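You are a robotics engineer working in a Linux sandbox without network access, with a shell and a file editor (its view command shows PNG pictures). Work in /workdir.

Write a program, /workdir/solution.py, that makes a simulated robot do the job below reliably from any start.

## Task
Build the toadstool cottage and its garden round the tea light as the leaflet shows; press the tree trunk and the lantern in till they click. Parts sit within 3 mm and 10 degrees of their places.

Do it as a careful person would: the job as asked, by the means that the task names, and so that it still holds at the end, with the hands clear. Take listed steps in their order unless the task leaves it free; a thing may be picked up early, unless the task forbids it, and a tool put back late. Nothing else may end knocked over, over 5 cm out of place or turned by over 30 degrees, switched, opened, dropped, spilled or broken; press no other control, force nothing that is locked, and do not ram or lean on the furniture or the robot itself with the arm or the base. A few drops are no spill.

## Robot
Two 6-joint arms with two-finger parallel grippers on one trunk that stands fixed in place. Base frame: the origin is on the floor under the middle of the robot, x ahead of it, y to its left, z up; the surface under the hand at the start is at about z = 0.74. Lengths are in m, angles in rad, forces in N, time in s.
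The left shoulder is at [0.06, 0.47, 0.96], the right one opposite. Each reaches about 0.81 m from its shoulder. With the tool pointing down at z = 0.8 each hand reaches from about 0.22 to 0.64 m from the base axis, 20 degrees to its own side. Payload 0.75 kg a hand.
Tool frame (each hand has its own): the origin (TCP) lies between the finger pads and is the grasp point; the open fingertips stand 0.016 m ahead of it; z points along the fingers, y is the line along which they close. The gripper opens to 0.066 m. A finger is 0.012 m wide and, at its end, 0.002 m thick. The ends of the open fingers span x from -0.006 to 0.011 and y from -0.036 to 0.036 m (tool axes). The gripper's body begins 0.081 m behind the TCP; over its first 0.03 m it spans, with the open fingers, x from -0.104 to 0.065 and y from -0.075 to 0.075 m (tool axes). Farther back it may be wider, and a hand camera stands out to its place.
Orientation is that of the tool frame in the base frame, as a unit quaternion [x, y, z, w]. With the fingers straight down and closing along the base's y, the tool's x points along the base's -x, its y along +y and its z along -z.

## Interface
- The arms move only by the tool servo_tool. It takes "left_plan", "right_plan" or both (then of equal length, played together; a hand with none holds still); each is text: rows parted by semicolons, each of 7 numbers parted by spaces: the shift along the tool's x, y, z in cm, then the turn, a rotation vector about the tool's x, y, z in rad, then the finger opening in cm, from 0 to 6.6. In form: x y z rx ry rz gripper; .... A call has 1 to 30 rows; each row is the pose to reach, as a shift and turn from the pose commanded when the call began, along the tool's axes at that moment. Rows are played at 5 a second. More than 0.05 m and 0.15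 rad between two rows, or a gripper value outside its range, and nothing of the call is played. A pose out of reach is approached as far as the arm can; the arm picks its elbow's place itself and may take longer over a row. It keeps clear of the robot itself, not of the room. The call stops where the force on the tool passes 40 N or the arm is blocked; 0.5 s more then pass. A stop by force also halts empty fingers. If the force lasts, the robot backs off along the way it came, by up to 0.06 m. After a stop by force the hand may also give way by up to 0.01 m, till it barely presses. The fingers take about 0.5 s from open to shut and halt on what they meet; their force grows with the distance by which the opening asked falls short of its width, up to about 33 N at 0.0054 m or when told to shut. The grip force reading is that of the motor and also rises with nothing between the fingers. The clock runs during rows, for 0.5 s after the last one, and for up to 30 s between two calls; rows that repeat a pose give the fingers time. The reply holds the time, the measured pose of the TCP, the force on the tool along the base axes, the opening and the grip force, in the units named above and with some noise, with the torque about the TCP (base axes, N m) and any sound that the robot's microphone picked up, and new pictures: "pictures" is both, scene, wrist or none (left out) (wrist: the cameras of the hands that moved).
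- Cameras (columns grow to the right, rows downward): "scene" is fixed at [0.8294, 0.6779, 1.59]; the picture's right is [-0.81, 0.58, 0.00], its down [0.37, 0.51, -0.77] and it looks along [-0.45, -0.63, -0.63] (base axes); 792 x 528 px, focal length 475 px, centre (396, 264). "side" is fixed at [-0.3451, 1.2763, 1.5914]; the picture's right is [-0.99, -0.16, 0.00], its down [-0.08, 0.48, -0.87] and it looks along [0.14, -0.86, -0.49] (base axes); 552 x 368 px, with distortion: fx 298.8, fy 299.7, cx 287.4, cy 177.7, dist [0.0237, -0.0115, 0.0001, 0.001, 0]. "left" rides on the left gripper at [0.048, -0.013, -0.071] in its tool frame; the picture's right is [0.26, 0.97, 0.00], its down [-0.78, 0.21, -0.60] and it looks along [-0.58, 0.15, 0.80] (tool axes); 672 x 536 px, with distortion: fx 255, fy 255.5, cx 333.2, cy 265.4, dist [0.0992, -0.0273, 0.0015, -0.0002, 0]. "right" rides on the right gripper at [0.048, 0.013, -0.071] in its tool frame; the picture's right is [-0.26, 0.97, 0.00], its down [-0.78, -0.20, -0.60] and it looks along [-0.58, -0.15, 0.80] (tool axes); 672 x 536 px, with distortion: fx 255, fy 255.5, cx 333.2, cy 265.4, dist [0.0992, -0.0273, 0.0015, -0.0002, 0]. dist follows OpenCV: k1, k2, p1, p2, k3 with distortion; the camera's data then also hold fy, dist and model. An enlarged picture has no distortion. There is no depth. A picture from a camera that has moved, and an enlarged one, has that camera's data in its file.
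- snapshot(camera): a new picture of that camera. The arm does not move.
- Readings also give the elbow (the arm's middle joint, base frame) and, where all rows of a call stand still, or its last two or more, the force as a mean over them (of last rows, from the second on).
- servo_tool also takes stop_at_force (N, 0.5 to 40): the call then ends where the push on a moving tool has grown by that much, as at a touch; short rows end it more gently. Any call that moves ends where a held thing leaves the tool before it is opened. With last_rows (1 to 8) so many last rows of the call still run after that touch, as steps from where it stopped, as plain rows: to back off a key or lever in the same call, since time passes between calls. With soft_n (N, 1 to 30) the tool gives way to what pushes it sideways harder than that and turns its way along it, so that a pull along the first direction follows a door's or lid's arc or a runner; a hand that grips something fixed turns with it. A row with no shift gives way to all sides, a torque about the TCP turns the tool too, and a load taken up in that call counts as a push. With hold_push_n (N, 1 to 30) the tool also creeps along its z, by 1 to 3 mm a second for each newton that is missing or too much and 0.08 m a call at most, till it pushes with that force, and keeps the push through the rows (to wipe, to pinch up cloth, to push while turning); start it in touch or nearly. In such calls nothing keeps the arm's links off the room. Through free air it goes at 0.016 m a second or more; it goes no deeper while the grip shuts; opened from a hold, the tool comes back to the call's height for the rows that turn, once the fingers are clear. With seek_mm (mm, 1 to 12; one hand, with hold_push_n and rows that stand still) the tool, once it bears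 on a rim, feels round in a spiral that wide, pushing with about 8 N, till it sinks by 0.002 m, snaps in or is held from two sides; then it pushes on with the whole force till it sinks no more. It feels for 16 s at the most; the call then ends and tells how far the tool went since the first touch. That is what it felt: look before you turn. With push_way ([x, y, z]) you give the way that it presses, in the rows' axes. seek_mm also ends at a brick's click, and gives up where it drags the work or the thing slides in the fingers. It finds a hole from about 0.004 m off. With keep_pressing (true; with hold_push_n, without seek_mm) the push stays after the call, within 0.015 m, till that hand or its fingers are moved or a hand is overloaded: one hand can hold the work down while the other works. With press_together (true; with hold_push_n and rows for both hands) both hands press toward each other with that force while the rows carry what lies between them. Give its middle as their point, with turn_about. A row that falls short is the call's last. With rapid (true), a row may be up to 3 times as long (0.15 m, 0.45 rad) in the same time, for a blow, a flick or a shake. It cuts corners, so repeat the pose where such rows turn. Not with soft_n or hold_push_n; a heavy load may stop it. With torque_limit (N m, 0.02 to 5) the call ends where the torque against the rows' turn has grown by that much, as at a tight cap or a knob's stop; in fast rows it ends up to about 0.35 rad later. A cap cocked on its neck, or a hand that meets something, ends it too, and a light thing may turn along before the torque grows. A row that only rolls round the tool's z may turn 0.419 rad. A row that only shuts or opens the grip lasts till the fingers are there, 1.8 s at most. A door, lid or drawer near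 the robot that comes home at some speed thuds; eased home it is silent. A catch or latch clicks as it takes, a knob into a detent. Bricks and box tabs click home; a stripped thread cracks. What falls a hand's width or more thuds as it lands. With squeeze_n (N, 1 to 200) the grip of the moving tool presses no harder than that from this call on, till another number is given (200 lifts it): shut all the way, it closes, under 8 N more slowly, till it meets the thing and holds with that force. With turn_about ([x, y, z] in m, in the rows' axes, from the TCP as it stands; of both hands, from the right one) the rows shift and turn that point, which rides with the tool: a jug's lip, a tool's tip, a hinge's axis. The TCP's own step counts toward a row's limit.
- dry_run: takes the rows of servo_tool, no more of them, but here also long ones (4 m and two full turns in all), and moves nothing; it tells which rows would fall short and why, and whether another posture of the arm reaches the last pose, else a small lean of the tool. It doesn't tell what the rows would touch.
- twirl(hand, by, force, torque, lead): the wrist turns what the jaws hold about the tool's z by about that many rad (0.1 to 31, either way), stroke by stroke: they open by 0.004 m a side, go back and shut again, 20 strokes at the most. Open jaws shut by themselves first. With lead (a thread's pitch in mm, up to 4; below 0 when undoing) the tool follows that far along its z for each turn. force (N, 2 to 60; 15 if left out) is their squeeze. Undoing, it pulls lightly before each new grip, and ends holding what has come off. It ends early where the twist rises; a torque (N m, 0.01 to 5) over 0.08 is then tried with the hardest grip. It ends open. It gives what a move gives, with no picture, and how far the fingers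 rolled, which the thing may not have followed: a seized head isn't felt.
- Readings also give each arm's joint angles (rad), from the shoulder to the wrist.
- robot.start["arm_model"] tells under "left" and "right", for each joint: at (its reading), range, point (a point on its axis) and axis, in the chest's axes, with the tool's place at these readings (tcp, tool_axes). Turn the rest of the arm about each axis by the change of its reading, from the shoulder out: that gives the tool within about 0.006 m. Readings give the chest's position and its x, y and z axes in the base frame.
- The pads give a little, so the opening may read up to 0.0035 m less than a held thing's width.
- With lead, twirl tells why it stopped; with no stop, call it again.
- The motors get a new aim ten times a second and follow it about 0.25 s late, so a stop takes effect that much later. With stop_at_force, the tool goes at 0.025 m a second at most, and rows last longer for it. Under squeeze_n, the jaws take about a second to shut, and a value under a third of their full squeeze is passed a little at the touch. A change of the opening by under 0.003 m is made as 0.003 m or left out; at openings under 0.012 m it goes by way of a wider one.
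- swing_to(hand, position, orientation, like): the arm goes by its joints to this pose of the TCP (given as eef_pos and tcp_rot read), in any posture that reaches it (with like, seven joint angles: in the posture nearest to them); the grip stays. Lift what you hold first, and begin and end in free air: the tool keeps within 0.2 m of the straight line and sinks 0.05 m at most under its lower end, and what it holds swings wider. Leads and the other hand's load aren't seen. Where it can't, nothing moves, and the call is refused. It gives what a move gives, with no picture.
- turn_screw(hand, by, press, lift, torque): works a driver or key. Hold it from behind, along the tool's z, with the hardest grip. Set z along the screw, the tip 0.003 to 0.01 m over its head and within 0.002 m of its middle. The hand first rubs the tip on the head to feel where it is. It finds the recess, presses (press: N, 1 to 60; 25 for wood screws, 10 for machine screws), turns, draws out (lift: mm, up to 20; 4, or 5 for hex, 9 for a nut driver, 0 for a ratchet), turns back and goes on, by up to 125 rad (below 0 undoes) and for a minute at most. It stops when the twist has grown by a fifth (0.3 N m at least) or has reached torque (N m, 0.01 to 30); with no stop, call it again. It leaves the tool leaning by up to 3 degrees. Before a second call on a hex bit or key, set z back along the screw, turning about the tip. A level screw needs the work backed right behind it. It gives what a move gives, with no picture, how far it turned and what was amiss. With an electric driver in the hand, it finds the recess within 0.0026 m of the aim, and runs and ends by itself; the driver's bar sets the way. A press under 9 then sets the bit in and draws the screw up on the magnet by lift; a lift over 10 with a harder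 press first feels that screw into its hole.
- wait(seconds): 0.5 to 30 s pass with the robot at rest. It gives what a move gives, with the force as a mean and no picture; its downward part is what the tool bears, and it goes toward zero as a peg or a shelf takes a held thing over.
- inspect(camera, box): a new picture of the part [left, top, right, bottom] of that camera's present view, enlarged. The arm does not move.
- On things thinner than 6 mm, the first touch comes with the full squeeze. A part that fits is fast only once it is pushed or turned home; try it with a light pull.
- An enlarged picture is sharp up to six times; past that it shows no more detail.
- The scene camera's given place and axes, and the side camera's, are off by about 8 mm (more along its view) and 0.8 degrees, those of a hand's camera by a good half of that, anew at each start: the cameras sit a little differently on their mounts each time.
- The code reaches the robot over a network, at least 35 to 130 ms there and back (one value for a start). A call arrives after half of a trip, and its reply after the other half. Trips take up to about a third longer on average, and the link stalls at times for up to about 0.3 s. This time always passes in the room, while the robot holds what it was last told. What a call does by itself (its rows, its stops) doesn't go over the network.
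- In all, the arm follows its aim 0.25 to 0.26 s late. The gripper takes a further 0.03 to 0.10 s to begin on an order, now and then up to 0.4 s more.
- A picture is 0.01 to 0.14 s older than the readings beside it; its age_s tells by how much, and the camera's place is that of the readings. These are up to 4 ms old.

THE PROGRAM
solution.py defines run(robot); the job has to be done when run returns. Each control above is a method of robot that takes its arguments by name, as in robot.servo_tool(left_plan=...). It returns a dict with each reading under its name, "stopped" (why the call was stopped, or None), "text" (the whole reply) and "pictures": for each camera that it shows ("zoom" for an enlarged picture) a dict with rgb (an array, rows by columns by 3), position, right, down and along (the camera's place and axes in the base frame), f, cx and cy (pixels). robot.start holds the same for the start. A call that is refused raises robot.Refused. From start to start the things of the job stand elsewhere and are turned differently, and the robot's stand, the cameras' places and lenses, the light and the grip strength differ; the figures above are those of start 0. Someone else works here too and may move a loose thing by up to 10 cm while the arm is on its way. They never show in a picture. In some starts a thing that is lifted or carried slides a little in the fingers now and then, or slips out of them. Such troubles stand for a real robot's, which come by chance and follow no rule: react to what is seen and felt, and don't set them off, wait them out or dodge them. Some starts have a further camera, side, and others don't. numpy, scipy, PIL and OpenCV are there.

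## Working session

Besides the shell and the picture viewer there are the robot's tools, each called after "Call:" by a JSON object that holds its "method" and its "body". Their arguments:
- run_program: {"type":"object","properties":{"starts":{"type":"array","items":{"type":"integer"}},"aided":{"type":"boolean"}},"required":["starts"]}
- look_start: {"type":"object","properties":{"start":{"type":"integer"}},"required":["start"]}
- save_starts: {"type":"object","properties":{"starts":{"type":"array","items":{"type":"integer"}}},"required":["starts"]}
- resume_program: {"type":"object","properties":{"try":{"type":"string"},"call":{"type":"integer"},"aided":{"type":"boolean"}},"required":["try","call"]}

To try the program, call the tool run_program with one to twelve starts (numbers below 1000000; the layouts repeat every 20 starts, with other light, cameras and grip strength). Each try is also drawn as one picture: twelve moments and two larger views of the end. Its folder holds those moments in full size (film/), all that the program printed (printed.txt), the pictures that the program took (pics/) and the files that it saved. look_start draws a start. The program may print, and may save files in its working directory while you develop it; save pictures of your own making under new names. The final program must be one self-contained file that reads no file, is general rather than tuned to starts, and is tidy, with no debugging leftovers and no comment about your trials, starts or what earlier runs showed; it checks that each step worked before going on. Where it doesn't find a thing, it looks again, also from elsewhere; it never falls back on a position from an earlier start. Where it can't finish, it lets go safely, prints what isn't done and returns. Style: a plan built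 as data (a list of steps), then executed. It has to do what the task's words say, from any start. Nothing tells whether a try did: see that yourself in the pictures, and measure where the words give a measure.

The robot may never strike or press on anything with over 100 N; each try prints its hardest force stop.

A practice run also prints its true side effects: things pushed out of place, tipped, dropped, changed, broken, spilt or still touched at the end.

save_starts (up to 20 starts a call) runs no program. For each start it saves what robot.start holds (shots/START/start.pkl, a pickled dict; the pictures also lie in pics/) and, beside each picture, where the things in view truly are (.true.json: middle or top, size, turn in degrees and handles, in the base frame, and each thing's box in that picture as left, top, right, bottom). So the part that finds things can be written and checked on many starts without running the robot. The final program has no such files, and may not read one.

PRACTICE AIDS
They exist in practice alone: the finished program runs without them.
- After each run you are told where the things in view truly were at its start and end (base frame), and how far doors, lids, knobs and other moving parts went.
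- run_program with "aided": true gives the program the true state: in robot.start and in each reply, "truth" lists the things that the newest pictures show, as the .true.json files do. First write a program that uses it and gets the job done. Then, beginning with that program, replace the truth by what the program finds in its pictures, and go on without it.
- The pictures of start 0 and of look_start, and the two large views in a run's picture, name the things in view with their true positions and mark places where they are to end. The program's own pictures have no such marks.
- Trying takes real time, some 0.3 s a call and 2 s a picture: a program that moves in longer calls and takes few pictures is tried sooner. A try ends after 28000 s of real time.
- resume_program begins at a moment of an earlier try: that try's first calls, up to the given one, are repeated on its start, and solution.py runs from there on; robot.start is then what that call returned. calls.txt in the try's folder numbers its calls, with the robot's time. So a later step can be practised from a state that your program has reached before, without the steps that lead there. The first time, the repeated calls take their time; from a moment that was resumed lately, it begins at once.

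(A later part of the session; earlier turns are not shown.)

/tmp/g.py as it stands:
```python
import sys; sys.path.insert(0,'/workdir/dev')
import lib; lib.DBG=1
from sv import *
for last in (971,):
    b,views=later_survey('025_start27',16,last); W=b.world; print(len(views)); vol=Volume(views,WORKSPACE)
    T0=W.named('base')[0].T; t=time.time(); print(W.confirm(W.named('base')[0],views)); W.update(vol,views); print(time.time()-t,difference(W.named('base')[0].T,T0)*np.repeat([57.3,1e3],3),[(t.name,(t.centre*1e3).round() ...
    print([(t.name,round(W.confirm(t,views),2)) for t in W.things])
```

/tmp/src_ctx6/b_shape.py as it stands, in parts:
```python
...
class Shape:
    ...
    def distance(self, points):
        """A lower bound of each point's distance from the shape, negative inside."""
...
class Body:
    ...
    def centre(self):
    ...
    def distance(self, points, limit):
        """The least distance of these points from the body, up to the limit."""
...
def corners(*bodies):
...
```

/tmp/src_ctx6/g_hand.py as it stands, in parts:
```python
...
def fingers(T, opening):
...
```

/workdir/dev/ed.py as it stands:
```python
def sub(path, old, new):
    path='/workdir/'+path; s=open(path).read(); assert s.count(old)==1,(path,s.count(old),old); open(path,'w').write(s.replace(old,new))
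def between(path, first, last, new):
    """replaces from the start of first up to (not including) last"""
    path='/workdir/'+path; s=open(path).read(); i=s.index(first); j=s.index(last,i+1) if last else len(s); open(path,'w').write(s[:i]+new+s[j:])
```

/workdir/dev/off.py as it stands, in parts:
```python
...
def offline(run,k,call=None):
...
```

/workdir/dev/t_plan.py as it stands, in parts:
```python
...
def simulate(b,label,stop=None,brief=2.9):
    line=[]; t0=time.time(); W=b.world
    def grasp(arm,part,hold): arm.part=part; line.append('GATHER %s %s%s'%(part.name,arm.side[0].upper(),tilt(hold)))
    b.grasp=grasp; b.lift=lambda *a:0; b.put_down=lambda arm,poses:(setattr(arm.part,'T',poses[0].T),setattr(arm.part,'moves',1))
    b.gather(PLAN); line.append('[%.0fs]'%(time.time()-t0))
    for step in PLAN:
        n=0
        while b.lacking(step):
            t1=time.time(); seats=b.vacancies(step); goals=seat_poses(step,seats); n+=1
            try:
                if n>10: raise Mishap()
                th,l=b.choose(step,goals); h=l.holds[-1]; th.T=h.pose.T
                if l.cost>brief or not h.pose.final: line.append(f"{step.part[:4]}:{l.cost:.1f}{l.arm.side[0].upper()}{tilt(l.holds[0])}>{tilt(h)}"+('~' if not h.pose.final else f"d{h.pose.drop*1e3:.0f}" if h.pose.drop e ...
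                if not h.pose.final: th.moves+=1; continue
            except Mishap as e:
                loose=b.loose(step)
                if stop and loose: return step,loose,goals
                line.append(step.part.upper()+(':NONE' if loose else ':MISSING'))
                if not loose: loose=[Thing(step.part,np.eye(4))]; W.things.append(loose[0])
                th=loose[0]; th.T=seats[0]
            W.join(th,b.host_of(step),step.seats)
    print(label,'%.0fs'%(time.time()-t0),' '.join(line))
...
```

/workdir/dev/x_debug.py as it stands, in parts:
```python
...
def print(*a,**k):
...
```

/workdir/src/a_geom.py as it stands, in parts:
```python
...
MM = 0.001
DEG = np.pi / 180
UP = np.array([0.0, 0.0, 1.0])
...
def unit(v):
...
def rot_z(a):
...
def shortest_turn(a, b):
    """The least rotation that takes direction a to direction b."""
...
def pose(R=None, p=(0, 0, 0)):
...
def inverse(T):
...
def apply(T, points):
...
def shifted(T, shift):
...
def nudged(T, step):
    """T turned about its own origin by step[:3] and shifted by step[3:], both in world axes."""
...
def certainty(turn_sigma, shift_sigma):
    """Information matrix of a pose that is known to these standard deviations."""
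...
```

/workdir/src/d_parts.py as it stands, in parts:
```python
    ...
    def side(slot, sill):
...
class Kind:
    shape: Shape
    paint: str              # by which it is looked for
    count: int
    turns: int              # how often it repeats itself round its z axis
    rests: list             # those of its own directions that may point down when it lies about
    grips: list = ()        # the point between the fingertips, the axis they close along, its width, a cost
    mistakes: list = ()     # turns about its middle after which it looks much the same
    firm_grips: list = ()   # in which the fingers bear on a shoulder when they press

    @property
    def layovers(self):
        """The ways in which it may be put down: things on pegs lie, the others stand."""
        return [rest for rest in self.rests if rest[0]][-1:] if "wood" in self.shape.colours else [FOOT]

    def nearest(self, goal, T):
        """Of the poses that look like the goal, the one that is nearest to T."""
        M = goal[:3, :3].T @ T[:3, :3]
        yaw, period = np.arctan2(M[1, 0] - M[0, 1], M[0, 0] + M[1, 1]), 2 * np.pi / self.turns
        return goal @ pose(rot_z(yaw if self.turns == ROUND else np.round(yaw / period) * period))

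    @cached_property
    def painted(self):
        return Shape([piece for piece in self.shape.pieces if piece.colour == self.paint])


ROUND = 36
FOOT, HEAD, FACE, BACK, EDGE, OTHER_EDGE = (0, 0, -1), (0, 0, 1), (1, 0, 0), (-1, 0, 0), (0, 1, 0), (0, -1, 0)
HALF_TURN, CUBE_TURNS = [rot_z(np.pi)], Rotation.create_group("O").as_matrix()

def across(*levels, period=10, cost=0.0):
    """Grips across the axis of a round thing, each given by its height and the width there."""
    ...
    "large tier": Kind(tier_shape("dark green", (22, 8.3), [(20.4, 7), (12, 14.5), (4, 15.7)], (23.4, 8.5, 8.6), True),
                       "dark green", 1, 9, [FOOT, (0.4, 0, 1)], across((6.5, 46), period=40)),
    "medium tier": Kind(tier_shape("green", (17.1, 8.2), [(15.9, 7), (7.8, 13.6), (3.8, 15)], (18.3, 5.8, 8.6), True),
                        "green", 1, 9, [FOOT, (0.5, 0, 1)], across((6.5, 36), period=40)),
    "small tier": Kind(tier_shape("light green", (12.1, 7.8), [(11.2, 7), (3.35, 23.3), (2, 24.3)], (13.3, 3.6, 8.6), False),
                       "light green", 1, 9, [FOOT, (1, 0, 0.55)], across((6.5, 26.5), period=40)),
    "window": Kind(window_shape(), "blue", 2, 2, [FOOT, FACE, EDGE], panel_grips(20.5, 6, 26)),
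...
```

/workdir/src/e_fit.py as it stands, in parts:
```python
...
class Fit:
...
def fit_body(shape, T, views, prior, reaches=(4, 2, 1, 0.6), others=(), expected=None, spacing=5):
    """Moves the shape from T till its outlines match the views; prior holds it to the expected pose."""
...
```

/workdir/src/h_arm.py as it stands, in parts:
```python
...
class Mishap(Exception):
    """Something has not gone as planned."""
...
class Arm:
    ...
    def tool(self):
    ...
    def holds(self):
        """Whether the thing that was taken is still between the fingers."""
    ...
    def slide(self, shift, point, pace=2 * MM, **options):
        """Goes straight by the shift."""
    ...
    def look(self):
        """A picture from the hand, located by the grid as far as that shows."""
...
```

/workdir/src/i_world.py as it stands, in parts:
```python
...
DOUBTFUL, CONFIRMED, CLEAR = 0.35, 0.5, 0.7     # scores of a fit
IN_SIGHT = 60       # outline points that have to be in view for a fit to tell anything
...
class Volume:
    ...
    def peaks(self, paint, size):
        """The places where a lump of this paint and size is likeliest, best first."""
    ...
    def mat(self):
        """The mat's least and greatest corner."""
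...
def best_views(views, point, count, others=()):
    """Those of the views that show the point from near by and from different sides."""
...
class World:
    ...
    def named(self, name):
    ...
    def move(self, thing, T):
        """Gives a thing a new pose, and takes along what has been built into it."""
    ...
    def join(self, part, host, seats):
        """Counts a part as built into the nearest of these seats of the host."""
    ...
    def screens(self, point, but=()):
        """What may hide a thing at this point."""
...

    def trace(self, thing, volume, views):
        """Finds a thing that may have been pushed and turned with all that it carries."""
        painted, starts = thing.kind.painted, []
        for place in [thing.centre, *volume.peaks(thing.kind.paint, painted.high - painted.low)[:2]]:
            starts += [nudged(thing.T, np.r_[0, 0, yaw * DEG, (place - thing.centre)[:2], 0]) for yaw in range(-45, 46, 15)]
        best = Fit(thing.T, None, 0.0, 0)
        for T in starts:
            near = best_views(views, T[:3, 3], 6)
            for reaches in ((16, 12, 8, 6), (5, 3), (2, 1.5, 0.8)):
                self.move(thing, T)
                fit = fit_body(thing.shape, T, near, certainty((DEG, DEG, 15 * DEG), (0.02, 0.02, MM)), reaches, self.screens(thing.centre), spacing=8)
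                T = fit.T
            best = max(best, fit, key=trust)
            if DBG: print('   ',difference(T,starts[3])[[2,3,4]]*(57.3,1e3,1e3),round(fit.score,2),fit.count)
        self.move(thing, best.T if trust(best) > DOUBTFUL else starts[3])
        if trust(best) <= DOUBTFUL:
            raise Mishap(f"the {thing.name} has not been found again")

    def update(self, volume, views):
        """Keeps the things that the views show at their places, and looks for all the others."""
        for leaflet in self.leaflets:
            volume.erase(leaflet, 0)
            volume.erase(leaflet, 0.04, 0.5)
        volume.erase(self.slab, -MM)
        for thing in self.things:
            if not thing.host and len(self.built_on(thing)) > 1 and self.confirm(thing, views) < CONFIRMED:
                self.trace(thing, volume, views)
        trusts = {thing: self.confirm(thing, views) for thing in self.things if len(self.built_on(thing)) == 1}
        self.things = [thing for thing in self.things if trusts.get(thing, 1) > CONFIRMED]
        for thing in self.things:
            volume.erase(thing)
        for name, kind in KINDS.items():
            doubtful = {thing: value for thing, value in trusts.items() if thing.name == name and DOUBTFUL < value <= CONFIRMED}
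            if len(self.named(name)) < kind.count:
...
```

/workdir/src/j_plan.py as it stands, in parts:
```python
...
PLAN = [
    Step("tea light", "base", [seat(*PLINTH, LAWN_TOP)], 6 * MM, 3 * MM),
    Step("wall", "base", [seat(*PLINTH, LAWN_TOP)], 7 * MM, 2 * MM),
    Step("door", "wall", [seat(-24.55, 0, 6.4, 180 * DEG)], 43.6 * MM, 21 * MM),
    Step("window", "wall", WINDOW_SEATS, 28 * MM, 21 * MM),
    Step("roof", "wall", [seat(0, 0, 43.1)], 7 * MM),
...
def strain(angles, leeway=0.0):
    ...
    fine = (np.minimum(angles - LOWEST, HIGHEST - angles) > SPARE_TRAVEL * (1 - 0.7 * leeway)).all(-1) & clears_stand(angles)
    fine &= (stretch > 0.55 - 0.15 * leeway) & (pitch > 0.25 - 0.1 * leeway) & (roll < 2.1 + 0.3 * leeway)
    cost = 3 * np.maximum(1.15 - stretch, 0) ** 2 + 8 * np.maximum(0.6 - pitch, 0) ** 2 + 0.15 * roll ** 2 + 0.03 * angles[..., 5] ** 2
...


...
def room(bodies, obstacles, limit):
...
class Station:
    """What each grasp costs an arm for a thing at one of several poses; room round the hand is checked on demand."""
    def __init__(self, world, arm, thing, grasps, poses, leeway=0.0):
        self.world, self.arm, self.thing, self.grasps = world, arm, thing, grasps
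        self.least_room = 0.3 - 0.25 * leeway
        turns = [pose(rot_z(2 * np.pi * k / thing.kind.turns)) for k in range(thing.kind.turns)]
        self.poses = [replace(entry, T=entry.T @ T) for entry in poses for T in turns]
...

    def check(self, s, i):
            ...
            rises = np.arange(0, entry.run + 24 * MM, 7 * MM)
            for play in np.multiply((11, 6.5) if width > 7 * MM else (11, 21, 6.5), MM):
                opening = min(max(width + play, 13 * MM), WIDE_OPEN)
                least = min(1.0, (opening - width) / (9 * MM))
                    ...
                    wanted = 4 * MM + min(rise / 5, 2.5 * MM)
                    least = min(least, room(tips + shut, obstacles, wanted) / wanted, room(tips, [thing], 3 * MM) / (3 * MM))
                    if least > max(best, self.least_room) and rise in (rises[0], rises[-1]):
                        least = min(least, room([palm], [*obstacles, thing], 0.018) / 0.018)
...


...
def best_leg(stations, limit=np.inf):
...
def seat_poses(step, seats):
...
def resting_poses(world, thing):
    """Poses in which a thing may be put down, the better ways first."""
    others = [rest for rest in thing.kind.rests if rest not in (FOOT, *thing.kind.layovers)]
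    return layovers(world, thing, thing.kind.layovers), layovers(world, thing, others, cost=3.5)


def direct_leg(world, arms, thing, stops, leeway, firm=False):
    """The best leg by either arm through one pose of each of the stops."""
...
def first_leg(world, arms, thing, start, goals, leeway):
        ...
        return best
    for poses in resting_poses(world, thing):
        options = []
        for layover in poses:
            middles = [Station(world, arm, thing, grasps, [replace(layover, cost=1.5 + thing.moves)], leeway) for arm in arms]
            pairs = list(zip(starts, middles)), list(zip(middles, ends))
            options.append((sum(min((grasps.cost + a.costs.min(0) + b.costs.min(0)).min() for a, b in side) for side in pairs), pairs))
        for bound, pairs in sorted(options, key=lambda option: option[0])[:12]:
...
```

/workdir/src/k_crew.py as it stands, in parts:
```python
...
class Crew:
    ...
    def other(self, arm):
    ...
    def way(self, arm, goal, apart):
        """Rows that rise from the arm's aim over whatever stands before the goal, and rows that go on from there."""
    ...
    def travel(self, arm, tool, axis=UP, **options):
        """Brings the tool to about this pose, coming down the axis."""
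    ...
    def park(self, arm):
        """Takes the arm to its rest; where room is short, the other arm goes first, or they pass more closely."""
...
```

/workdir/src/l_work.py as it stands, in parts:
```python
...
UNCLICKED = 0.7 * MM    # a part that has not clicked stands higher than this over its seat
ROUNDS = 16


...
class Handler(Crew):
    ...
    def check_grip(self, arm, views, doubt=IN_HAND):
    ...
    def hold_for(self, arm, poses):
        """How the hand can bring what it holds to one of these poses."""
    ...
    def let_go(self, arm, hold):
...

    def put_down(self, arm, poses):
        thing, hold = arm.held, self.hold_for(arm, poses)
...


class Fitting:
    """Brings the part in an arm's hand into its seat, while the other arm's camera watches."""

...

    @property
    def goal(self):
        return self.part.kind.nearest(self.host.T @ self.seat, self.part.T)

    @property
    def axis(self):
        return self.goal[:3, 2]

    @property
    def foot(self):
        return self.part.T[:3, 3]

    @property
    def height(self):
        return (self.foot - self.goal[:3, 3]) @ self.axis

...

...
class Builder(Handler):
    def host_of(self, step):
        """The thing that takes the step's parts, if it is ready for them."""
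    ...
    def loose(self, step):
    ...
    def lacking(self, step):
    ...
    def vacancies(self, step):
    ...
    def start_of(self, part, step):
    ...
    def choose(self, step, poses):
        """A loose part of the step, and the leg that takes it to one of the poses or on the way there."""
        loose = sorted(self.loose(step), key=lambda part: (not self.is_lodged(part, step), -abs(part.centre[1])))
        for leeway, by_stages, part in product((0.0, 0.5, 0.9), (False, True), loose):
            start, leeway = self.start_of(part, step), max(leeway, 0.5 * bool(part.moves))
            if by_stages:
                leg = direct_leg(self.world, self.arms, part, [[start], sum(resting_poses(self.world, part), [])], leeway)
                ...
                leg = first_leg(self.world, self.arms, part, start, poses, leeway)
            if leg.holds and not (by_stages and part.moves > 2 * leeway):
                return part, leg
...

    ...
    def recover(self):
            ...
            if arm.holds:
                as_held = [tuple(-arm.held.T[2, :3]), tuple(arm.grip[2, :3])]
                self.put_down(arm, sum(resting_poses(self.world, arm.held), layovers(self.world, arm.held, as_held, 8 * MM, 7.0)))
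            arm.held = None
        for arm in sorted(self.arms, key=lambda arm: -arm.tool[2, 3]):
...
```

```bash
cd /workdir; cat > /tmp/e.py <<'E'
import sys; sys.path.insert(0,'/workdir/dev')
from ed import *
between('src/i_world.py','    def trace(self','    def update(self','''    def trace(self, thing, volume, views):
        """Finds a thing that may have been pushed and turned with all that it carries."""
        painted, prior = thing.kind.painted, certainty((DEG, DEG, 15 * DEG), (0.02, 0.02, MM))
        best = Fit(thing.T, prior, DOUBTFUL, IN_SIGHT)
        places = [thing.centre, *volume.peaks(thing.kind.paint, painted.high - painted.low)[:2]]
        for T in [nudged(thing.T, np.r_[0, 0, yaw * DEG, (place - thing.centre)[:2], 0]) for place in places for yaw in range(-45, 46, 15)]:
            near = best_views(views, T[:3, 3], 6)
            for reaches in ((16, 12, 8, 6), (5, 3), (2, 1.5, 0.8)):
                self.move(thing, T)
                fit = fit_body(thing.shape, T, near, prior, reaches, self.screens(thing.centre, [thing]), spacing=8)
                T = fit.T
            best = max(best, fit, key=trust)
        self.move(thing, best.T)
        if best.score == DOUBTFUL:
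            raise Mishap(f"the {thing.name} has not been found again")

''')
sub('src/d_parts.py','''    firm_grips: list = ()   # in which the fingers bear on a shoulder when they press
''','''    firm_grips: list = ()   # in which the fingers bear on a shoulder when they press
    leans: list = ()        # directions that may point down when it is let go, and from which it tips onto its foot
''')
sub('src/d_parts.py','''    def nearest(self, goal, T):''','''    @property
    def makeshifts(self):
        """Worse ways in which it may be put down."""
        return self.leans or [rest for rest in self.rests if rest not in (FOOT, *self.layovers)]

    def settled(self, T):
        """The pose on the mat into which it sinks when it is let go at T."""
        rests = [T[:3, :3] @ rot_z(2 * np.pi * k / self.turns) @ unit(rest) for rest in self.rests for k in range(self.turns)]
        points = apply(T, self.shape.points)
        lowest = points[points[:, 2].argmin()]
        T = pose(shortest_turn(min(rests, key=UP.dot), -UP), lowest) @ shifted(T, -lowest)
        return shifted(T, -UP * apply(T, self.shape.points)[:, 2].min())

    def nearest(self, goal, T):''')
sub('src/d_parts.py','''HALF_TURN, CUBE_TURNS =''','''TIER_LEANS = [(0.7, 0, -1), (1.6, 0, -1)]
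HALF_TURN, CUBE_TURNS =''')
sub('src/d_parts.py','across((6.5, 46), period=40)),','across((6.5, 46), period=40), leans=TIER_LEANS),')
sub('src/d_parts.py','across((6.5, 36), period=40)),','across((6.5, 36), period=40), leans=TIER_LEANS),')
sub('src/d_parts.py','across((6.5, 26.5), period=40)),','across((6.5, 26.5), period=40), leans=TIER_LEANS[:1]),')
sub('src/j_plan.py','''    others = [rest for rest in thing.kind.rests if rest not in (FOOT, *thing.kind.layovers)]
    return layovers(world, thing, thing.kind.layovers), layovers(world, thing, others, cost=3.5)
''','''    return layovers(world, thing, thing.kind.layovers), layovers(world, thing, thing.kind.makeshifts, cost=3.5)
''')
sub('src/j_plan.py','''            middles = [Station(world, arm, thing, grasps, [replace(layover, cost=1.5 + thing.moves)], leeway) for arm in arms]
            pairs = list(zip(starts, middles)), list(zip(middles, ends))
''','''            stops = [[replace(layover, T=T, cost=1.5 + thing.moves)] for T in (layover.T, thing.kind.settled(layover.T))]
            middles = [Station(world, arm, thing, grasps, stops[0], leeway) for arm in arms]
            restarts = [Station(world, arm, thing, grasps, stops[1], leeway) for arm in arms] if thing.kind.leans else middles
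            pairs = list(zip(starts, middles)), list(zip(restarts, ends))
''')
sub('src/j_plan.py','(stretch > 0.55 - 0.15 * leeway)','(stretch > 0.7 - 0.3 * leeway)')
sub('src/j_plan.py','''        self.least_room = 0.3 - 0.25 * leeway
''','''        self.least_room, self.last_resort = 0.3 - 0.25 * leeway, leeway >= 0.9
''')
sub('src/j_plan.py','''            for play in np.multiply((11, 6.5) if width > 7 * MM else (11, 21, 6.5), MM):
''','''            brush = 1.5 * MM * (self.last_resort and not entry.run)     # how far a finger may push a neighbour aside
            for play in np.multiply([11] + [21] * int(width < 7 * MM) + [6.5] + [4.5] * int(brush > 0), MM):
''')
sub('src/j_plan.py','''                    least = min(least, room(tips + shut, obstacles, wanted) / wanted, room(tips, [thing], 3 * MM) / (3 * MM))
''','''                    least = min(least, (room(tips + shut, obstacles, wanted) + brush) / wanted, room(tips, [thing], 3 * MM) / (3 * MM))
''')
between('src/l_work.py','    def put_down(self','class Fitting','''    def put_down(self, arm, poses=()):
        """Puts what the arm holds on the mat: at one of these poses if it can, else in any way."""
        thing = arm.held
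        as_held = layovers(self.world, thing, [-thing.T[2, :3], arm.grip[2, :3]], 8 * MM, 7.0)
        others = [replace(entry, cost=entry.cost + 10) for entry in sum(resting_poses(self.world, thing), as_held)]
        hold = self.hold_for(arm, [*poses, *others])
        self.park(self.other(arm))
        self.travel(arm, shifted(hold.tool, 10 * MM * UP), pictures="wrist")
        with suppress(Mishap):
            self.check_grip(arm, self.look(arm, corners(thing)))
        lowest = corners(thing, *fingers(arm.tool, arm.opening))[:, 2].min()
        arm.slide(-UP * (lowest + 1 * MM), thing.centre)
        self.let_go(arm, hold)
        thing.T, thing.moves = thing.kind.settled(thing.T), thing.moves + 1


''')
sub('src/l_work.py','''                as_held = [tuple(-arm.held.T[2, :3]), tuple(arm.grip[2, :3])]
                self.put_down(arm, sum(resting_poses(self.world, arm.held), layovers(self.world, arm.held, as_held, 8 * MM, 7.0)))
''','''                self.put_down(arm)
''')
sub('src/l_work.py','[-thing.T[2, :3], arm.grip[2, :3]]','[tuple(-thing.T[2, :3]), tuple(arm.grip[2, :3])]')
between('src/l_work.py','        for leeway, by_stages, part in product(','            if by_stages:','''        for (leeway, by_stages), part in product(ATTEMPTS, loose):
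            if by_stages and part.moves > 2 * leeway and leeway < 0.9:
                continue
            start, leeway = self.start_of(part, step), max(leeway, 0.3 * min(part.moves, 2))
''')
sub('src/l_work.py','            if leg.holds and not (by_stages and part.moves > 2 * leeway):','            if leg.holds:')
sub('src/l_work.py','''ROUNDS = 16
''','''# The leeways to plan with, and whether a part may be moved with no plan for the rest of its way.
ATTEMPTS = [(0.0, False), *product((0.3, 0.6, 0.9), (False, True))]
ROUNDS = 24
''')
E
dev/py /tmp/e.py; sed -n '/def choose/,/def fetch/p' src/l_work.py; sed -i 's/b.put_down=lambda arm,poses:(setattr(arm.part,.T.,poses\[0\].T)/b.put_down=lambda arm,poses:(setattr(arm.part,"T",arm.part.kind.settled(poses[0].T))/; s/if not h.pose.final: th.moves+=1; continue/if not h.pose.final: th.moves+=1; th.T=th.kind.settled(th.T); continue/' dev/t_plan.py; dev/py /tmp/g.py | tail -2 | cut -c1-200; (dev/py dev/t_plan.py 0 1 2 3 4 5 6 7 8 9 > /tmp/o1 2>&1 & dev/py dev/t_plan.py 10 11 12 13 14 15 16 17 18 19 > /tmp/o2 2>&1; wait; cat /tmp/o1 /tmp/o2)
```

```text
    def choose(self, step, poses):
        """A loose part of the step, and the leg that takes it to one of the poses or on the way there."""
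        loose = sorted(self.loose(step), key=lambda part: (not self.is_lodged(part, step), -abs(part.centre[1])))
        for (leeway, by_stages), part in product(ATTEMPTS, loose):
            if by_stages and part.moves > 2 * leeway and leeway < 0.9:
                continue
            start, leeway = self.start_of(part, step), max(leeway, 0.3 * min(part.moves, 2))
            if by_stages:
                leg = direct_leg(self.world, self.arms, part, [[start], sum(resting_poses(self.world, part), [])], leeway)
            elif step.click and self.is_lodged(part, step):
                leg = direct_leg(self.world, self.arms, part, [[start], poses], leeway, firm=leeway < 0.9)
            else:
                leg = first_leg(self.world, self.arms, part, start, poses, leeway)
            if leg.holds:
                return part, leg
        raise Mishap(f"there is no way to take the {step.part} to its place" if loose else f"the {step.part} has not been found")

    def fetch(self, step, poses):
7.609671115875244 [  0.05  -1.05 -11.76  -9.33  22.42   1.33] [('base', array([471.,  72.,  14.]), array([-0.02,  0.  ,  1.  ])), ('rack', array([550., 267.,   7.]), array([-0.02, -0.  ,  1.  ])), ('r
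[('base', np.float64(0.66)), ('rack', np.float64(0.79)), ('rack', np.float64(0.88)), ('block', np.float64(0.63)), ('tea light', 1.2), ('wall', np.float64(0.88)), ('door', 1.2), ('window', 1.2), ('wind
0 19s [1s] larg:3.4L8>8~ fenc:9.6R46u>45~ fenc:3.7L52>38u
1 11s [1s] wind:4.9L39>52ud21 larg:3.0L8>8~ smal:3.0L8>8~
2 24s [0s] door:6.3R38>38~ wind:7.9R8u>8u~ wind:3.7R53>52d12 spot:8.5L52>38u~[7s] spot:7.8R30>31u~ spot:4.4L14>67d3 larg:3.9L15>15~ smal:3.8L15>15~ fenc:9.5R47u>45~ fenc:3.5L52>37u
3 16s [0s] door:4.1L37>38d21 larg:3.8L20u>30ud18[6s] fenc:10.2R46u>45~ fenc:4.4L60>30u lant:3.5R20u>68
4 17s [1s] larg:3.0L30u>30ud18[6s] fenc:10.1R46u>45~ fenc:4.2L60>30u
5 20s [1s] spot:3.6L51>31d3 larg:3.3L0>0~ fenc:9.6R46u>45~ fenc:3.6L38u>52
6 21s [1s] wall:4.0R8>8~ door:5.6R23>22~ spot:4.2L52>35d3 larg:3.3L8>8~ smal:3.3L53>52d3 fenc:9.5R54>38u~ fenc:3.5L52>37u
7 25s GATHER spot L37 [4s] wall:3.4L9>22~ fenc:9.9R46u>45~ fenc:3.9L45>45u
8 16s [1s] fenc:9.3R46u>45~ fenc:3.4L38u>52
9 27s [1s] door:3.0L45>45d9 wind:5.5R60>60d18 spot:5.3L30>31u~ spot:5.4L38>24u~ spot:5.0L23>67d3 larg:3.9L15>15~ smal:3.7L15>15~ fenc:9.6R47u>45~ fenc:3.6L52>38u lant:4.4R24>67
10 14s [1s] door:3.0R37>38d6 smal:3.2L45u>45ud3 fenc:9.7R54>38u~ fenc:3.7L52>37u
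11 14s [1s] larg:3.0L15>15~ smal:3.0L8>8~ lant:3.8R42>45u
12 23s GATHER lantern R34 [3s] spot:5.1L53>31d3 larg:4.8L37>38~ fenc:9.7R54>38u~ fenc:3.7L52>37u
13 26s [0s] spot:5.0L37>24u~ larg:3.6L0>0~ fenc:9.7R54>38u~ fenc:3.7L52>37u lant:2.9R37u>67
14 20s [1s] smal:3.0L7>8~ fenc:9.3R46u>45~ fenc:3.2L38u>52 lant:4.2R9u>11u~
15 43s [3s] WALL:MISSING wind:3.6R38>37d3 spot:5.1R37>24u~ larg:3.5L8>22~ fenc:9.8R46u>45~ fenc:3.8L38u>52 lant:6.6R19>19~[14s]
16 16s [0s] door:3.6R1>0~ wind:3.5R8u>8u~ fenc:9.9R54>38u~ fenc:4.1L45>45u
17 19s [0s] wind:4.0R7>8~ fenc:10.2R46u>45~ fenc:4.4L60>30u
18 21s [1s] larg:3.2L8>8~ fenc:9.7R54>38u~ fenc:3.7L52>38u lant:4.1R41u>67
19 22s [1s] wind:9.4L15>15~ wind:4.6L45>45ud21 fenc:10.3R46u>45~ fenc:4.5L60>30u
```

```bash
cd /workdir; cat > dev/t_rand.py <<'E'
# t_rand.py seed n : parts at random rests and places
from off import *
def tilt(h): return '%.0f%s'%(np.degrees(np.arccos(-h.tool[2,2])),'' if h.tool[2,0]<=0.02 else 'u')
seed=int(sys.argv[1]); rng=np.random.default_rng(seed); names=sys.argv[3:]
for it in range(int(sys.argv[2])):
    s=rng.choice([k for k in range(20) if k!=15]); b=offline('good',s); W=b.world
    steps=[st for st in PLAN if not names or st.part in names]; step=steps[rng.integers(len(steps))]
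    for st in PLAN:
        while b.lacking(st)>(st is step):
            seats=b.vacancies(st); th=b.loose(st)[0]; th.T=seats[rng.integers(len(seats))]; W.join(th,b.host_of(st),st.seats)
        if st is step: break
    part=b.loose(step)[0]; kind=part.kind; rests=[r for r in kind.rests if not(r==FOOT and 'wood' in kind.shape.colours)]; rest=rests[rng.integers(len(rests))]
    base=W.named('base')[0]
    while 1:
        R=rot_z(rng.uniform(0,7))@shortest_turn(rest,-UP)@rot_z(rng.uniform(0,7)*(kind.turns==ROUND)); xy=base.centre[:2]+rng.normal(size=2)*(0.08,0.13)-(0.03,0)
        if (xy<W.mat[0]).any() or (xy>W.mat[1]).any(): continue
        onb=base.shape.distance(apply(inverse(base.T),np.r_[xy,0.01][None]))[0]<-0.005
        part.T=pose(R,[*(xy-(R@kind.shape.centre)[:2]),-(kind.shape.points@R[2]).min()+0.0207*onb])
        if min(part.gap(o,0.01) for o in W.things if o is not part)>0: break
    gap=min(part.gap(o,0.05) for o in W.things if o is not part and not(onb and o is base)); T0=part.T
    line=[]; t0=time.time(); goals=seat_poses(step,b.vacancies(step))
    for n in range(7):
        try: th,l=b.choose(step,goals)
        except Mishap: line.append('NONE'); break
        h=l.holds[-1]; line.append(f"{l.cost:.1f}{l.arm.side[0].upper()}{tilt(l.holds[0])}>{tilt(h)}")
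        if h.pose.final: break
        th.moves+=1; th.T=kind.settled(h.pose.T)
    else: line.append('LOOP')
    print(s,step.part,rest,(xy*1e3).round(),'rel',((xy-base.centre[:2])*1e3).round(),'ON'*int(onb),'gap %.0f'%(gap*1e3),' '.join(line),'%.0fs'%(time.time()-t0),flush=True)
E
(timeout 560 dev/py dev/t_rand.py 1 70 > /tmp/o1 2>&1 & timeout 560 dev/py dev/t_rand.py 2 70 > /tmp/o2 2>&1; wait; cat /tmp/o1 /tmp/o2 > /tmp/o; wc -l /tmp/o; grep -E "NONE|LOOP|Error" /tmp/o; grep tier /tmp/o | grep -v "0, 0, -1")
```

```text
140 /tmp/o
13 medium tier (0.5, 0, 1) [ 547. -109.] rel [  17. -109.]  gap 1 NONE 30s
18 medium tier (0.5, 0, 1) [415. -19.] rel [-105.   -9.]  gap 28 NONE 26s
9 door (1, 0, 0) [495. 116.] rel [-85. 116.]  gap 34 5.0L8>8 5.0L8>8 5.0L8>8 5.0L8>8 5.0L8>8 5.0L8>8 5.0L8>8 LOOP 40s
4 door (1, 0, 0) [553. -67.] rel [  23. -117.]  gap 2 NONE 3s
11 medium tier (0.5, 0, 1) [393. -89.] rel [-77.  11.]  gap 1 NONE 19s
5 tea light (1, 0, 0) [621.  22.] rel [92. 12.]  gap 15 NONE 6s
16 window (0, 1, 0) [611.  -9.] rel [ 81. -59.]  gap 12 NONE 3s
10 medium tier (0.5, 0, 1) [608.  41.] rel [88. 41.]  gap 5 NONE 18s
4 fence (1, 0, 0) [446.  48.] rel [-83.  -2.]  gap 1 NONE 8s
11 medium tier (0.5, 0, 1) [384. -47.] rel [-86.  53.]  gap 12 NONE 15s
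13 medium tier (0.5, 0, 1) [563. 147.] rel [ 33. 147.]  gap 5 NONE 25s
0 medium tier (0, 0, -1) [590. -74.] rel [ 70. -74.]  gap 1 NONE 23s
13 medium tier (0.5, 0, 1) [ 547. -109.] rel [  17. -109.]  gap 1 NONE 30s
6 medium tier (0.5, 0, 1) [ 496. -110.] rel [ -44. -110.]  gap 4 5.3R49>48u 0.3R23>22 7s
11 small tier (1, 0, 0.55) [440.  29.] rel [-30. 129.]  gap 14 5.7R55>67u 1s
13 medium tier (0.5, 0, 1) [413.  17.] rel [-117.   17.]  gap 22 5.6L49>48u 0.3R23>22 8s
16 small tier (1, 0, 0.55) [ 455. -136.] rel [ -75. -186.]  gap 50 7.1R35u>57 0.8R30>30 2s
18 medium tier (0.5, 0, 1) [415. -19.] rel [-105.   -9.]  gap 28 NONE 26s
10 large tier (0.4, 0, 1) [ 387. -226.] rel [-133. -226.]  gap 17 6.5R42u>63 0.4R30>30 8s
11 medium tier (0.5, 0, 1) [393. -89.] rel [-77.  11.]  gap 1 NONE 19s
11 small tier (1, 0, 0.55) [408.  69.] rel [-62. 169.]  gap 50 4.7L45>41u 0.0R8>8 1s
10 medium tier (0.5, 0, 1) [608.  41.] rel [88. 41.]  gap 5 NONE 18s
3 large tier (0.4, 0, 1) [400.  19.] rel [-120.  -41.]  gap 32 6.0R54>48u 0.7R30>30 13s
11 medium tier (0.5, 0, 1) [384. -47.] rel [-86.  53.]  gap 12 NONE 15s
13 medium tier (0.5, 0, 1) [563. 147.] rel [ 33. 147.]  gap 5 NONE 25s
13 large tier (0.4, 0, 1) [448. 141.] rel [-82. 141.]  gap 41 5.7L54>48u 0.4R30>30 9s
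13 small tier (1, 0, 0.55) [452. 119.] rel [-78. 119.]  gap 35 5.4L38u>48 0.3R23>22 2s
4 medium tier (0.5, 0, 1) [374.  -5.] rel [-156.  -55.]  gap 50 6.2L49>48u 0.7R38>37 6s
19 small tier (1, 0, 0.55) [ 480. -182.] rel [ -40. -242.]  gap 18 6.4R30u>56 0.6L30>30 2s
```

```bash
cd /workdir; cat > /tmp/e.py <<'E'
import sys; sys.path.insert(0,'/workdir/dev')
from ed import *
sub('src/d_parts.py','return self.leans or [rest for rest in self.rests if rest not in (FOOT, *self.layovers)]','return [rest for rest in (*self.leans, *self.rests) if rest not in (FOOT, *self.layovers)]')
between('src/j_plan.py','    for poses in resting_poses(world, thing):',None,'''
    def bound(sides):
        return sum(min((grasps.cost + a.costs.min(0) + b.costs.min(0)).min() for a, b in side) for side in sides)

    for poses in resting_poses(world, thing):
        options = []
        for layover in poses:
            stops = [[replace(layover, T=T, cost=1.5 + thing.moves)] for T in (layover.T, thing.kind.settled(layover.T))]
            middles = [Station(world, arm, thing, grasps, stops[0], leeway) for arm in arms]
            restarts = [Station(world, arm, thing, grasps, stops[1], leeway) for arm in arms] if thing.kind.leans else middles
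            options.append((list(zip(starts, middles)), list(zip(restarts, ends))))
        for _ in range(6):
            options.sort(key=bound)
            for sides in options[:4]:
                if bound(sides) < best.cost - 0.3:
                    there, on = (min((best_leg(pair, best.cost) for pair in side), key=cost_of) for side in sides)
                    best = min(best, replace(there, cost=there.cost + on.cost), key=cost_of)
            options = options[4:]
        if best.holds:
            break
    return best
''')
sub('src/l_work.py','''                leg = direct_leg(self.world, self.arms, part, [[start], sum(resting_poses(self.world, part), [])], leeway)
            elif''','''                places = [replace(entry, cost=entry.cost + 2 * part.moves * self.random.random())
                          for entry in sum(resting_poses(self.world, part), [])]
                leg = direct_leg(self.world, self.arms, part, [[start], places], leeway)
            elif''')
E
dev/py /tmp/e.py; (timeout 570 dev/py dev/t_rand.py 1 70 > /tmp/o1 2>&1 & timeout 570 dev/py dev/t_rand.py 2 70 > /tmp/o2 2>&1; wait; cat /tmp/o1 /tmp/o2 > /tmp/o; wc -l /tmp/o; grep -E "NONE|LOOP|Error" /tmp/o; awk 'NF>15' /tmp/o | grep -E ">.*>.*>")
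```

```text
140 /tmp/o
4 door (1, 0, 0) [553. -67.] rel [  23. -117.]  gap 2 NONE 4s
5 tea light (1, 0, 0) [621.  22.] rel [92. 12.]  gap 15 NONE 5s
16 window (0, 1, 0) [611.  -9.] rel [ 81. -59.]  gap 12 NONE 2s
10 medium tier (0.5, 0, 1) [608.  41.] rel [88. 41.]  gap 5 NONE 18s
4 fence (1, 0, 0) [446.  48.] rel [-83.  -2.]  gap 1 NONE 7s
0 medium tier (0, 0, -1) [590. -74.] rel [ 70. -74.]  gap 1 NONE 21s
13 medium tier (0.5, 0, 1) [ 547. -109.] rel [  17. -109.]  gap 1 4.8R18u>12u 8.0R49>48u 0.3R23>22 23s
8 door (1, 0, 0) [404.  89.] rel [-76.  79.]  gap 8 5.1L15u>15u 10.9L23u>67 0.6L22>23 5s
12 door (1, 0, 0) [383.  28.] rel [-147.   17.]  gap 23 5.0L8>8 9.5R45>45u 1.0L30>30 5s
18 medium tier (0.5, 0, 1) [415. -19.] rel [-105.   -9.]  gap 28 3.6R19>19 7.5L49>48u 0.3R23>22 19s
9 door (1, 0, 0) [495. 116.] rel [-85. 116.]  gap 34 5.0L8>8 5.6L8>8 5.4L0>0 16.4L23u>67 2.5L38>38 15s
11 medium tier (0.5, 0, 1) [393. -89.] rel [-77.  11.]  gap 1 7.4R21u>19u 8.0R41u>55 0.0R8>8 25s
11 medium tier (0.5, 0, 1) [384. -47.] rel [-86.  53.]  gap 12 3.6R12u>12u 8.0R41u>55 0.0R8>8 17s
13 medium tier (0.5, 0, 1) [563. 147.] rel [ 33. 147.]  gap 5 3.6L19>19 7.0R48>47u 0.3R23>22 18s
```

```bash
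cd /workdir; dev/go; f(){ grep -E "PICK|PLACE|=====|Looking|Once|SURPRISE|height|FAILED|held|s=|anchor|look " runs/025_start$1/printed.txt | awk "/===== $2/{f=1} f" | head -$3 | cut -c1-130; }; f 36 5 16; echo; f 39 8 16; echo; f 39 9 52 | grep -v "roof s="
```

```text
2559 lines
[270] ===== 5 roof real 892 clock 589.8
[270] PICK roof right [ 494.97 -135.05   25.06] tilt 45 w 15.0 open 26.0 q [ 0.92  0.84  1.32 -0.94  1.07  1.96]
[273]   m86 roof s=0.92 n=671 d( -0.0  -0.1  -0.2)mm (  0.0  -0.0  -0.0)deg doubt 0.08
[276]   m87 roof s=0.91 n=808 d(  0.1   0.0  -0.0)mm ( -0.1  -0.1  -0.1)deg doubt 0.06
[280]   m88 roof s=0.89 n=327 d( -0.1   0.1   0.0)mm ( -0.1  -0.2  -0.1)deg doubt 0.10
[285]   m89 roof s=0.90 n=318 d(  0.0   0.0   0.0)mm ( -0.1  -0.0  -0.0)deg doubt 0.10
[286]   held  pad in thing [ 0.16  0.6  46.39]
[288]   m90 roof s=0.91 n=307 d(  0.1   0.7   1.0)mm (  0.1   0.2  -0.0)deg doubt 0.10
[288] PLACE roof [532.85  73.73  63.03] tilt 45 drop 0 open 26.2 q [ 0.85  0.99  0.79  0.03  0.6  -0.02]
[294]   m92 roof s=0.87 n=539 d(  0.2  -0.1  -0.2)mm ( -0.2   0.0  -0.1)deg doubt 0.07
[294]     height 12.1 aside 0.83 turn 0.3
[301]   m94 roof s=0.89 n=532 d(  0.0  -0.1  -0.2)mm ( -0.1  -0.2   0.1)deg doubt 0.07
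[301]     height 11.6 aside 0.62 turn 0.4
[305]   m96 roof s=0.88 n=524 d(  0.7   0.2  -0.0)mm (  0.3  -0.6  -0.2)deg doubt 0.07
[305]     height 1.7 aside 0.33 turn 1.0
[309]   m98 roof s=0.89 n=523 d( -0.2  -0.1   0.2)mm ( -0.2   0.4  -0.1)deg doubt 0.06

[412] ===== 8 spot real 1320 clock 928.2
[412] PICK spot left [328.91 224.91  10.11] tilt 45 w 16.6 open 27.6 q [-1.02  0.75  1.63  0.4   1.39 -2.67]
[416]   m120 spot s=0.86 n=315 d(  0.0   0.0  -0.1)mm (  0.0  -0.1  -0.0)deg doubt 0.24
[419]   m121 spot FAILED
Looking anew, as the spot is not where it was expected.
[445] ===== 8 spot real 1425 clock 1037.7
[445] PICK spot left [313.97 168.03   1.1 ] tilt 45 w 16.6 open 27.6 q [-0.63  0.88  1.39 -0.56  1.51  2.61]
[447]   m122 spot s=0.89 n=277 d( -0.3  -0.2   0.0)mm ( -1.3   0.5   0.0)deg doubt 0.25
[451]   m123 spot s=0.89 n=420 d(  0.0   0.1  -0.1)mm (  0.1   0.1  -0.0)deg doubt 0.18
[459]   m124 spot s=0.76 n=157 d(  0.0   0.0  -0.0)mm ( -0.1   0.5  -0.0)deg doubt 0.54
[467]   m125 spot s=0.78 n=149 d( -0.0   0.0   0.0)mm ( -0.0   0.0   0.0)deg doubt 0.51
[468]   held  pad in thing [ 0.44  0.47 18.73]
[470]   m126 spot s=0.78 n=186 d(  0.3   0.4   0.4)mm (  0.1  -0.2  -0.0)deg doubt 0.51
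[470] PLACE spot [542.13  62.29  79.48] tilt 24 drop 3 open 27.4 q [-0.73  0.82  1.01  0.02  0.87  0.3 ]
[476]   m127 roof s=0.84 n=414 d(  1.2  -1.6   0.3)mm (  0.1  -0.1   0.6)deg doubt 0.08
[476]   m128 spot s=0.91 n=254 d(  0.2  -0.0  -0.2)mm (  0.6  -0.0  -0.0)deg doubt 0.37

[500] ===== 9 spot real 1566 clock 1159.2
[500] PICK spot left [346.26 107.46   9.02] tilt 28 w 16.6 open 27.6 q [-1.02  0.98  1.05  0.14  1.51  0.36]
[504]   m137 spot s=0.87 n=319 d( -0.1  -0.1  -0.8)mm ( -2.4  -0.2   0.6)deg doubt 0.71
[507]   m138 spot s=0.90 n=472 d( -0.1   0.0  -0.1)mm (  0.0   0.0   0.0)deg doubt 0.65
[513]   m139 spot s=0.92 n=233 d( -0.1   0.0   0.2)mm (  1.3   0.1   0.1)deg doubt 0.39
[518]   m140 spot s=0.92 n=236 d(  0.0  -0.0  -0.1)mm (  0.2   0.0   0.0)deg doubt 0.39
[519]   held  pad in thing [ 1.29 -0.36 16.83]
[521]   m141 spot s=0.91 n=210 d( -0.2   0.5   0.1)mm (  0.3   0.0  -0.3)deg doubt 0.72
[521] PLACE spot [565.3   83.64  79.7 ] tilt 41 drop 3 open 27.6 q [-0.79  0.82  1.12  0.62  0.8  -1.28]
[527]   m143 spot s=0.72 n=196 d( -0.0   0.0   0.1)mm (  0.1  -0.4  -0.1)deg doubt 0.45
[527]     height 19.6 aside 0.94 turn 0.7
[533]   m145 spot s=0.64 n=173 d( -0.2   0.1   0.1)mm (  0.9  -0.1  -0.5)deg doubt 0.52
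[533]     height 15.5 aside 0.41 turn 1.7
[537]   m147 spot s=0.70 n=123 d( -0.2  -0.1   0.0)mm ( -0.9  -0.6   0.5)deg doubt 0.54
[537]     height 10.9 aside 1.52 turn 1.9
[543]   m149 spot s=0.65 n=182 d(  0.2  -0.1   0.0)mm (  0.1   1.7  -0.1)deg doubt 0.49
[543]     height 16.7 aside 1.19 turn 1.0
[550]   m151 spot s=0.63 n=155 d( -0.2   0.1   0.0)mm (  0.5  -1.0  -0.2)deg doubt 0.53
[550]     height 14.7 aside 0.60 turn 1.4
[554]   m153 spot s=0.65 n=140 d( -0.2  -0.3   0.3)mm ( -0.5   2.6   0.2)deg doubt 0.56
[554]     height 11.0 aside 1.49 turn 1.5
[560]   m155 spot s=0.60 n=179 d( -0.6   0.3   0.2)mm (  0.7   3.4  -0.4)deg doubt 0.60
[560]     height 15.2 aside 2.16 turn 5.9
[571]   m157 spot s=0.62 n=130 d(  0.3  -0.1   0.0)mm ( -0.3  -3.2   0.2)deg doubt 0.60
[571]     height 15.1 aside 0.36 turn 3.3
[576]   m159 spot s=0.59 n=145 d(  0.0  -0.0  -0.1)mm ( -0.3  -0.0   0.1)deg doubt 0.57
[576]     height 15.2 aside 0.22 turn 0.3
[580]   m161 spot s=0.57 n=135 d(  0.3  -0.7  -0.3)mm (  0.6   0.9  -0.3)deg doubt 0.63
[580]     height 10.2 aside 1.95 turn 0.6
[586]   m163 spot s=0.60 n=138 d( -0.3   0.6   0.3)mm ( -0.6  -0.8   0.3)deg doubt 0.58
[586]     height 14.5 aside 0.57 turn 0.4
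[590]   m165 spot s=0.70 n=131 d( -0.5  -0.1   0.2)mm ( -0.6   3.0   0.2)deg doubt 0.57
[590]     height 10.9 aside 1.66 turn 2.9
[596]   m167 spot s=0.62 n=139 d( -0.6   0.0   0.6)mm (  0.4   0.5  -0.3)deg doubt 0.58
[596]     height 15.0 aside 0.64 turn 3.7
[605]   m169 spot s=0.53 n=159 d(  1.9  -3.2   0.3)mm ( -0.7   0.8   0.3)deg doubt 0.54
[605]     height 16.6 aside 3.42 turn 1.0
Once more, as the spot has shifted in the fingers.
[606] PLACE spot [565.3   83.64  79.7 ] tilt 47 drop 3 open 27.6 q [-0.81  0.8   1.23  0.85  0.73 -1.5 ]
[612]   m171 spot s=0.58 n=162 d( -1.8   2.5  -0.5)mm ( -1.9  -0.0   1.0)deg doubt 0.55
[612]     height 18.2 aside 3.09 turn 1.7
Once more, as the spot has shifted in the fingers.
[613] PLACE spot [565.3   83.64  79.7 ] tilt 47 drop 3 open 27.6 q [-0.82  0.81  1.2   0.84  0.76 -1.45]
[617]   look left NO GRID
[619]   m173 spot s=0.65 n=185 d(  0.2   0.5  -0.0)mm (  1.4   0.2  -0.8)deg doubt 0.52
```

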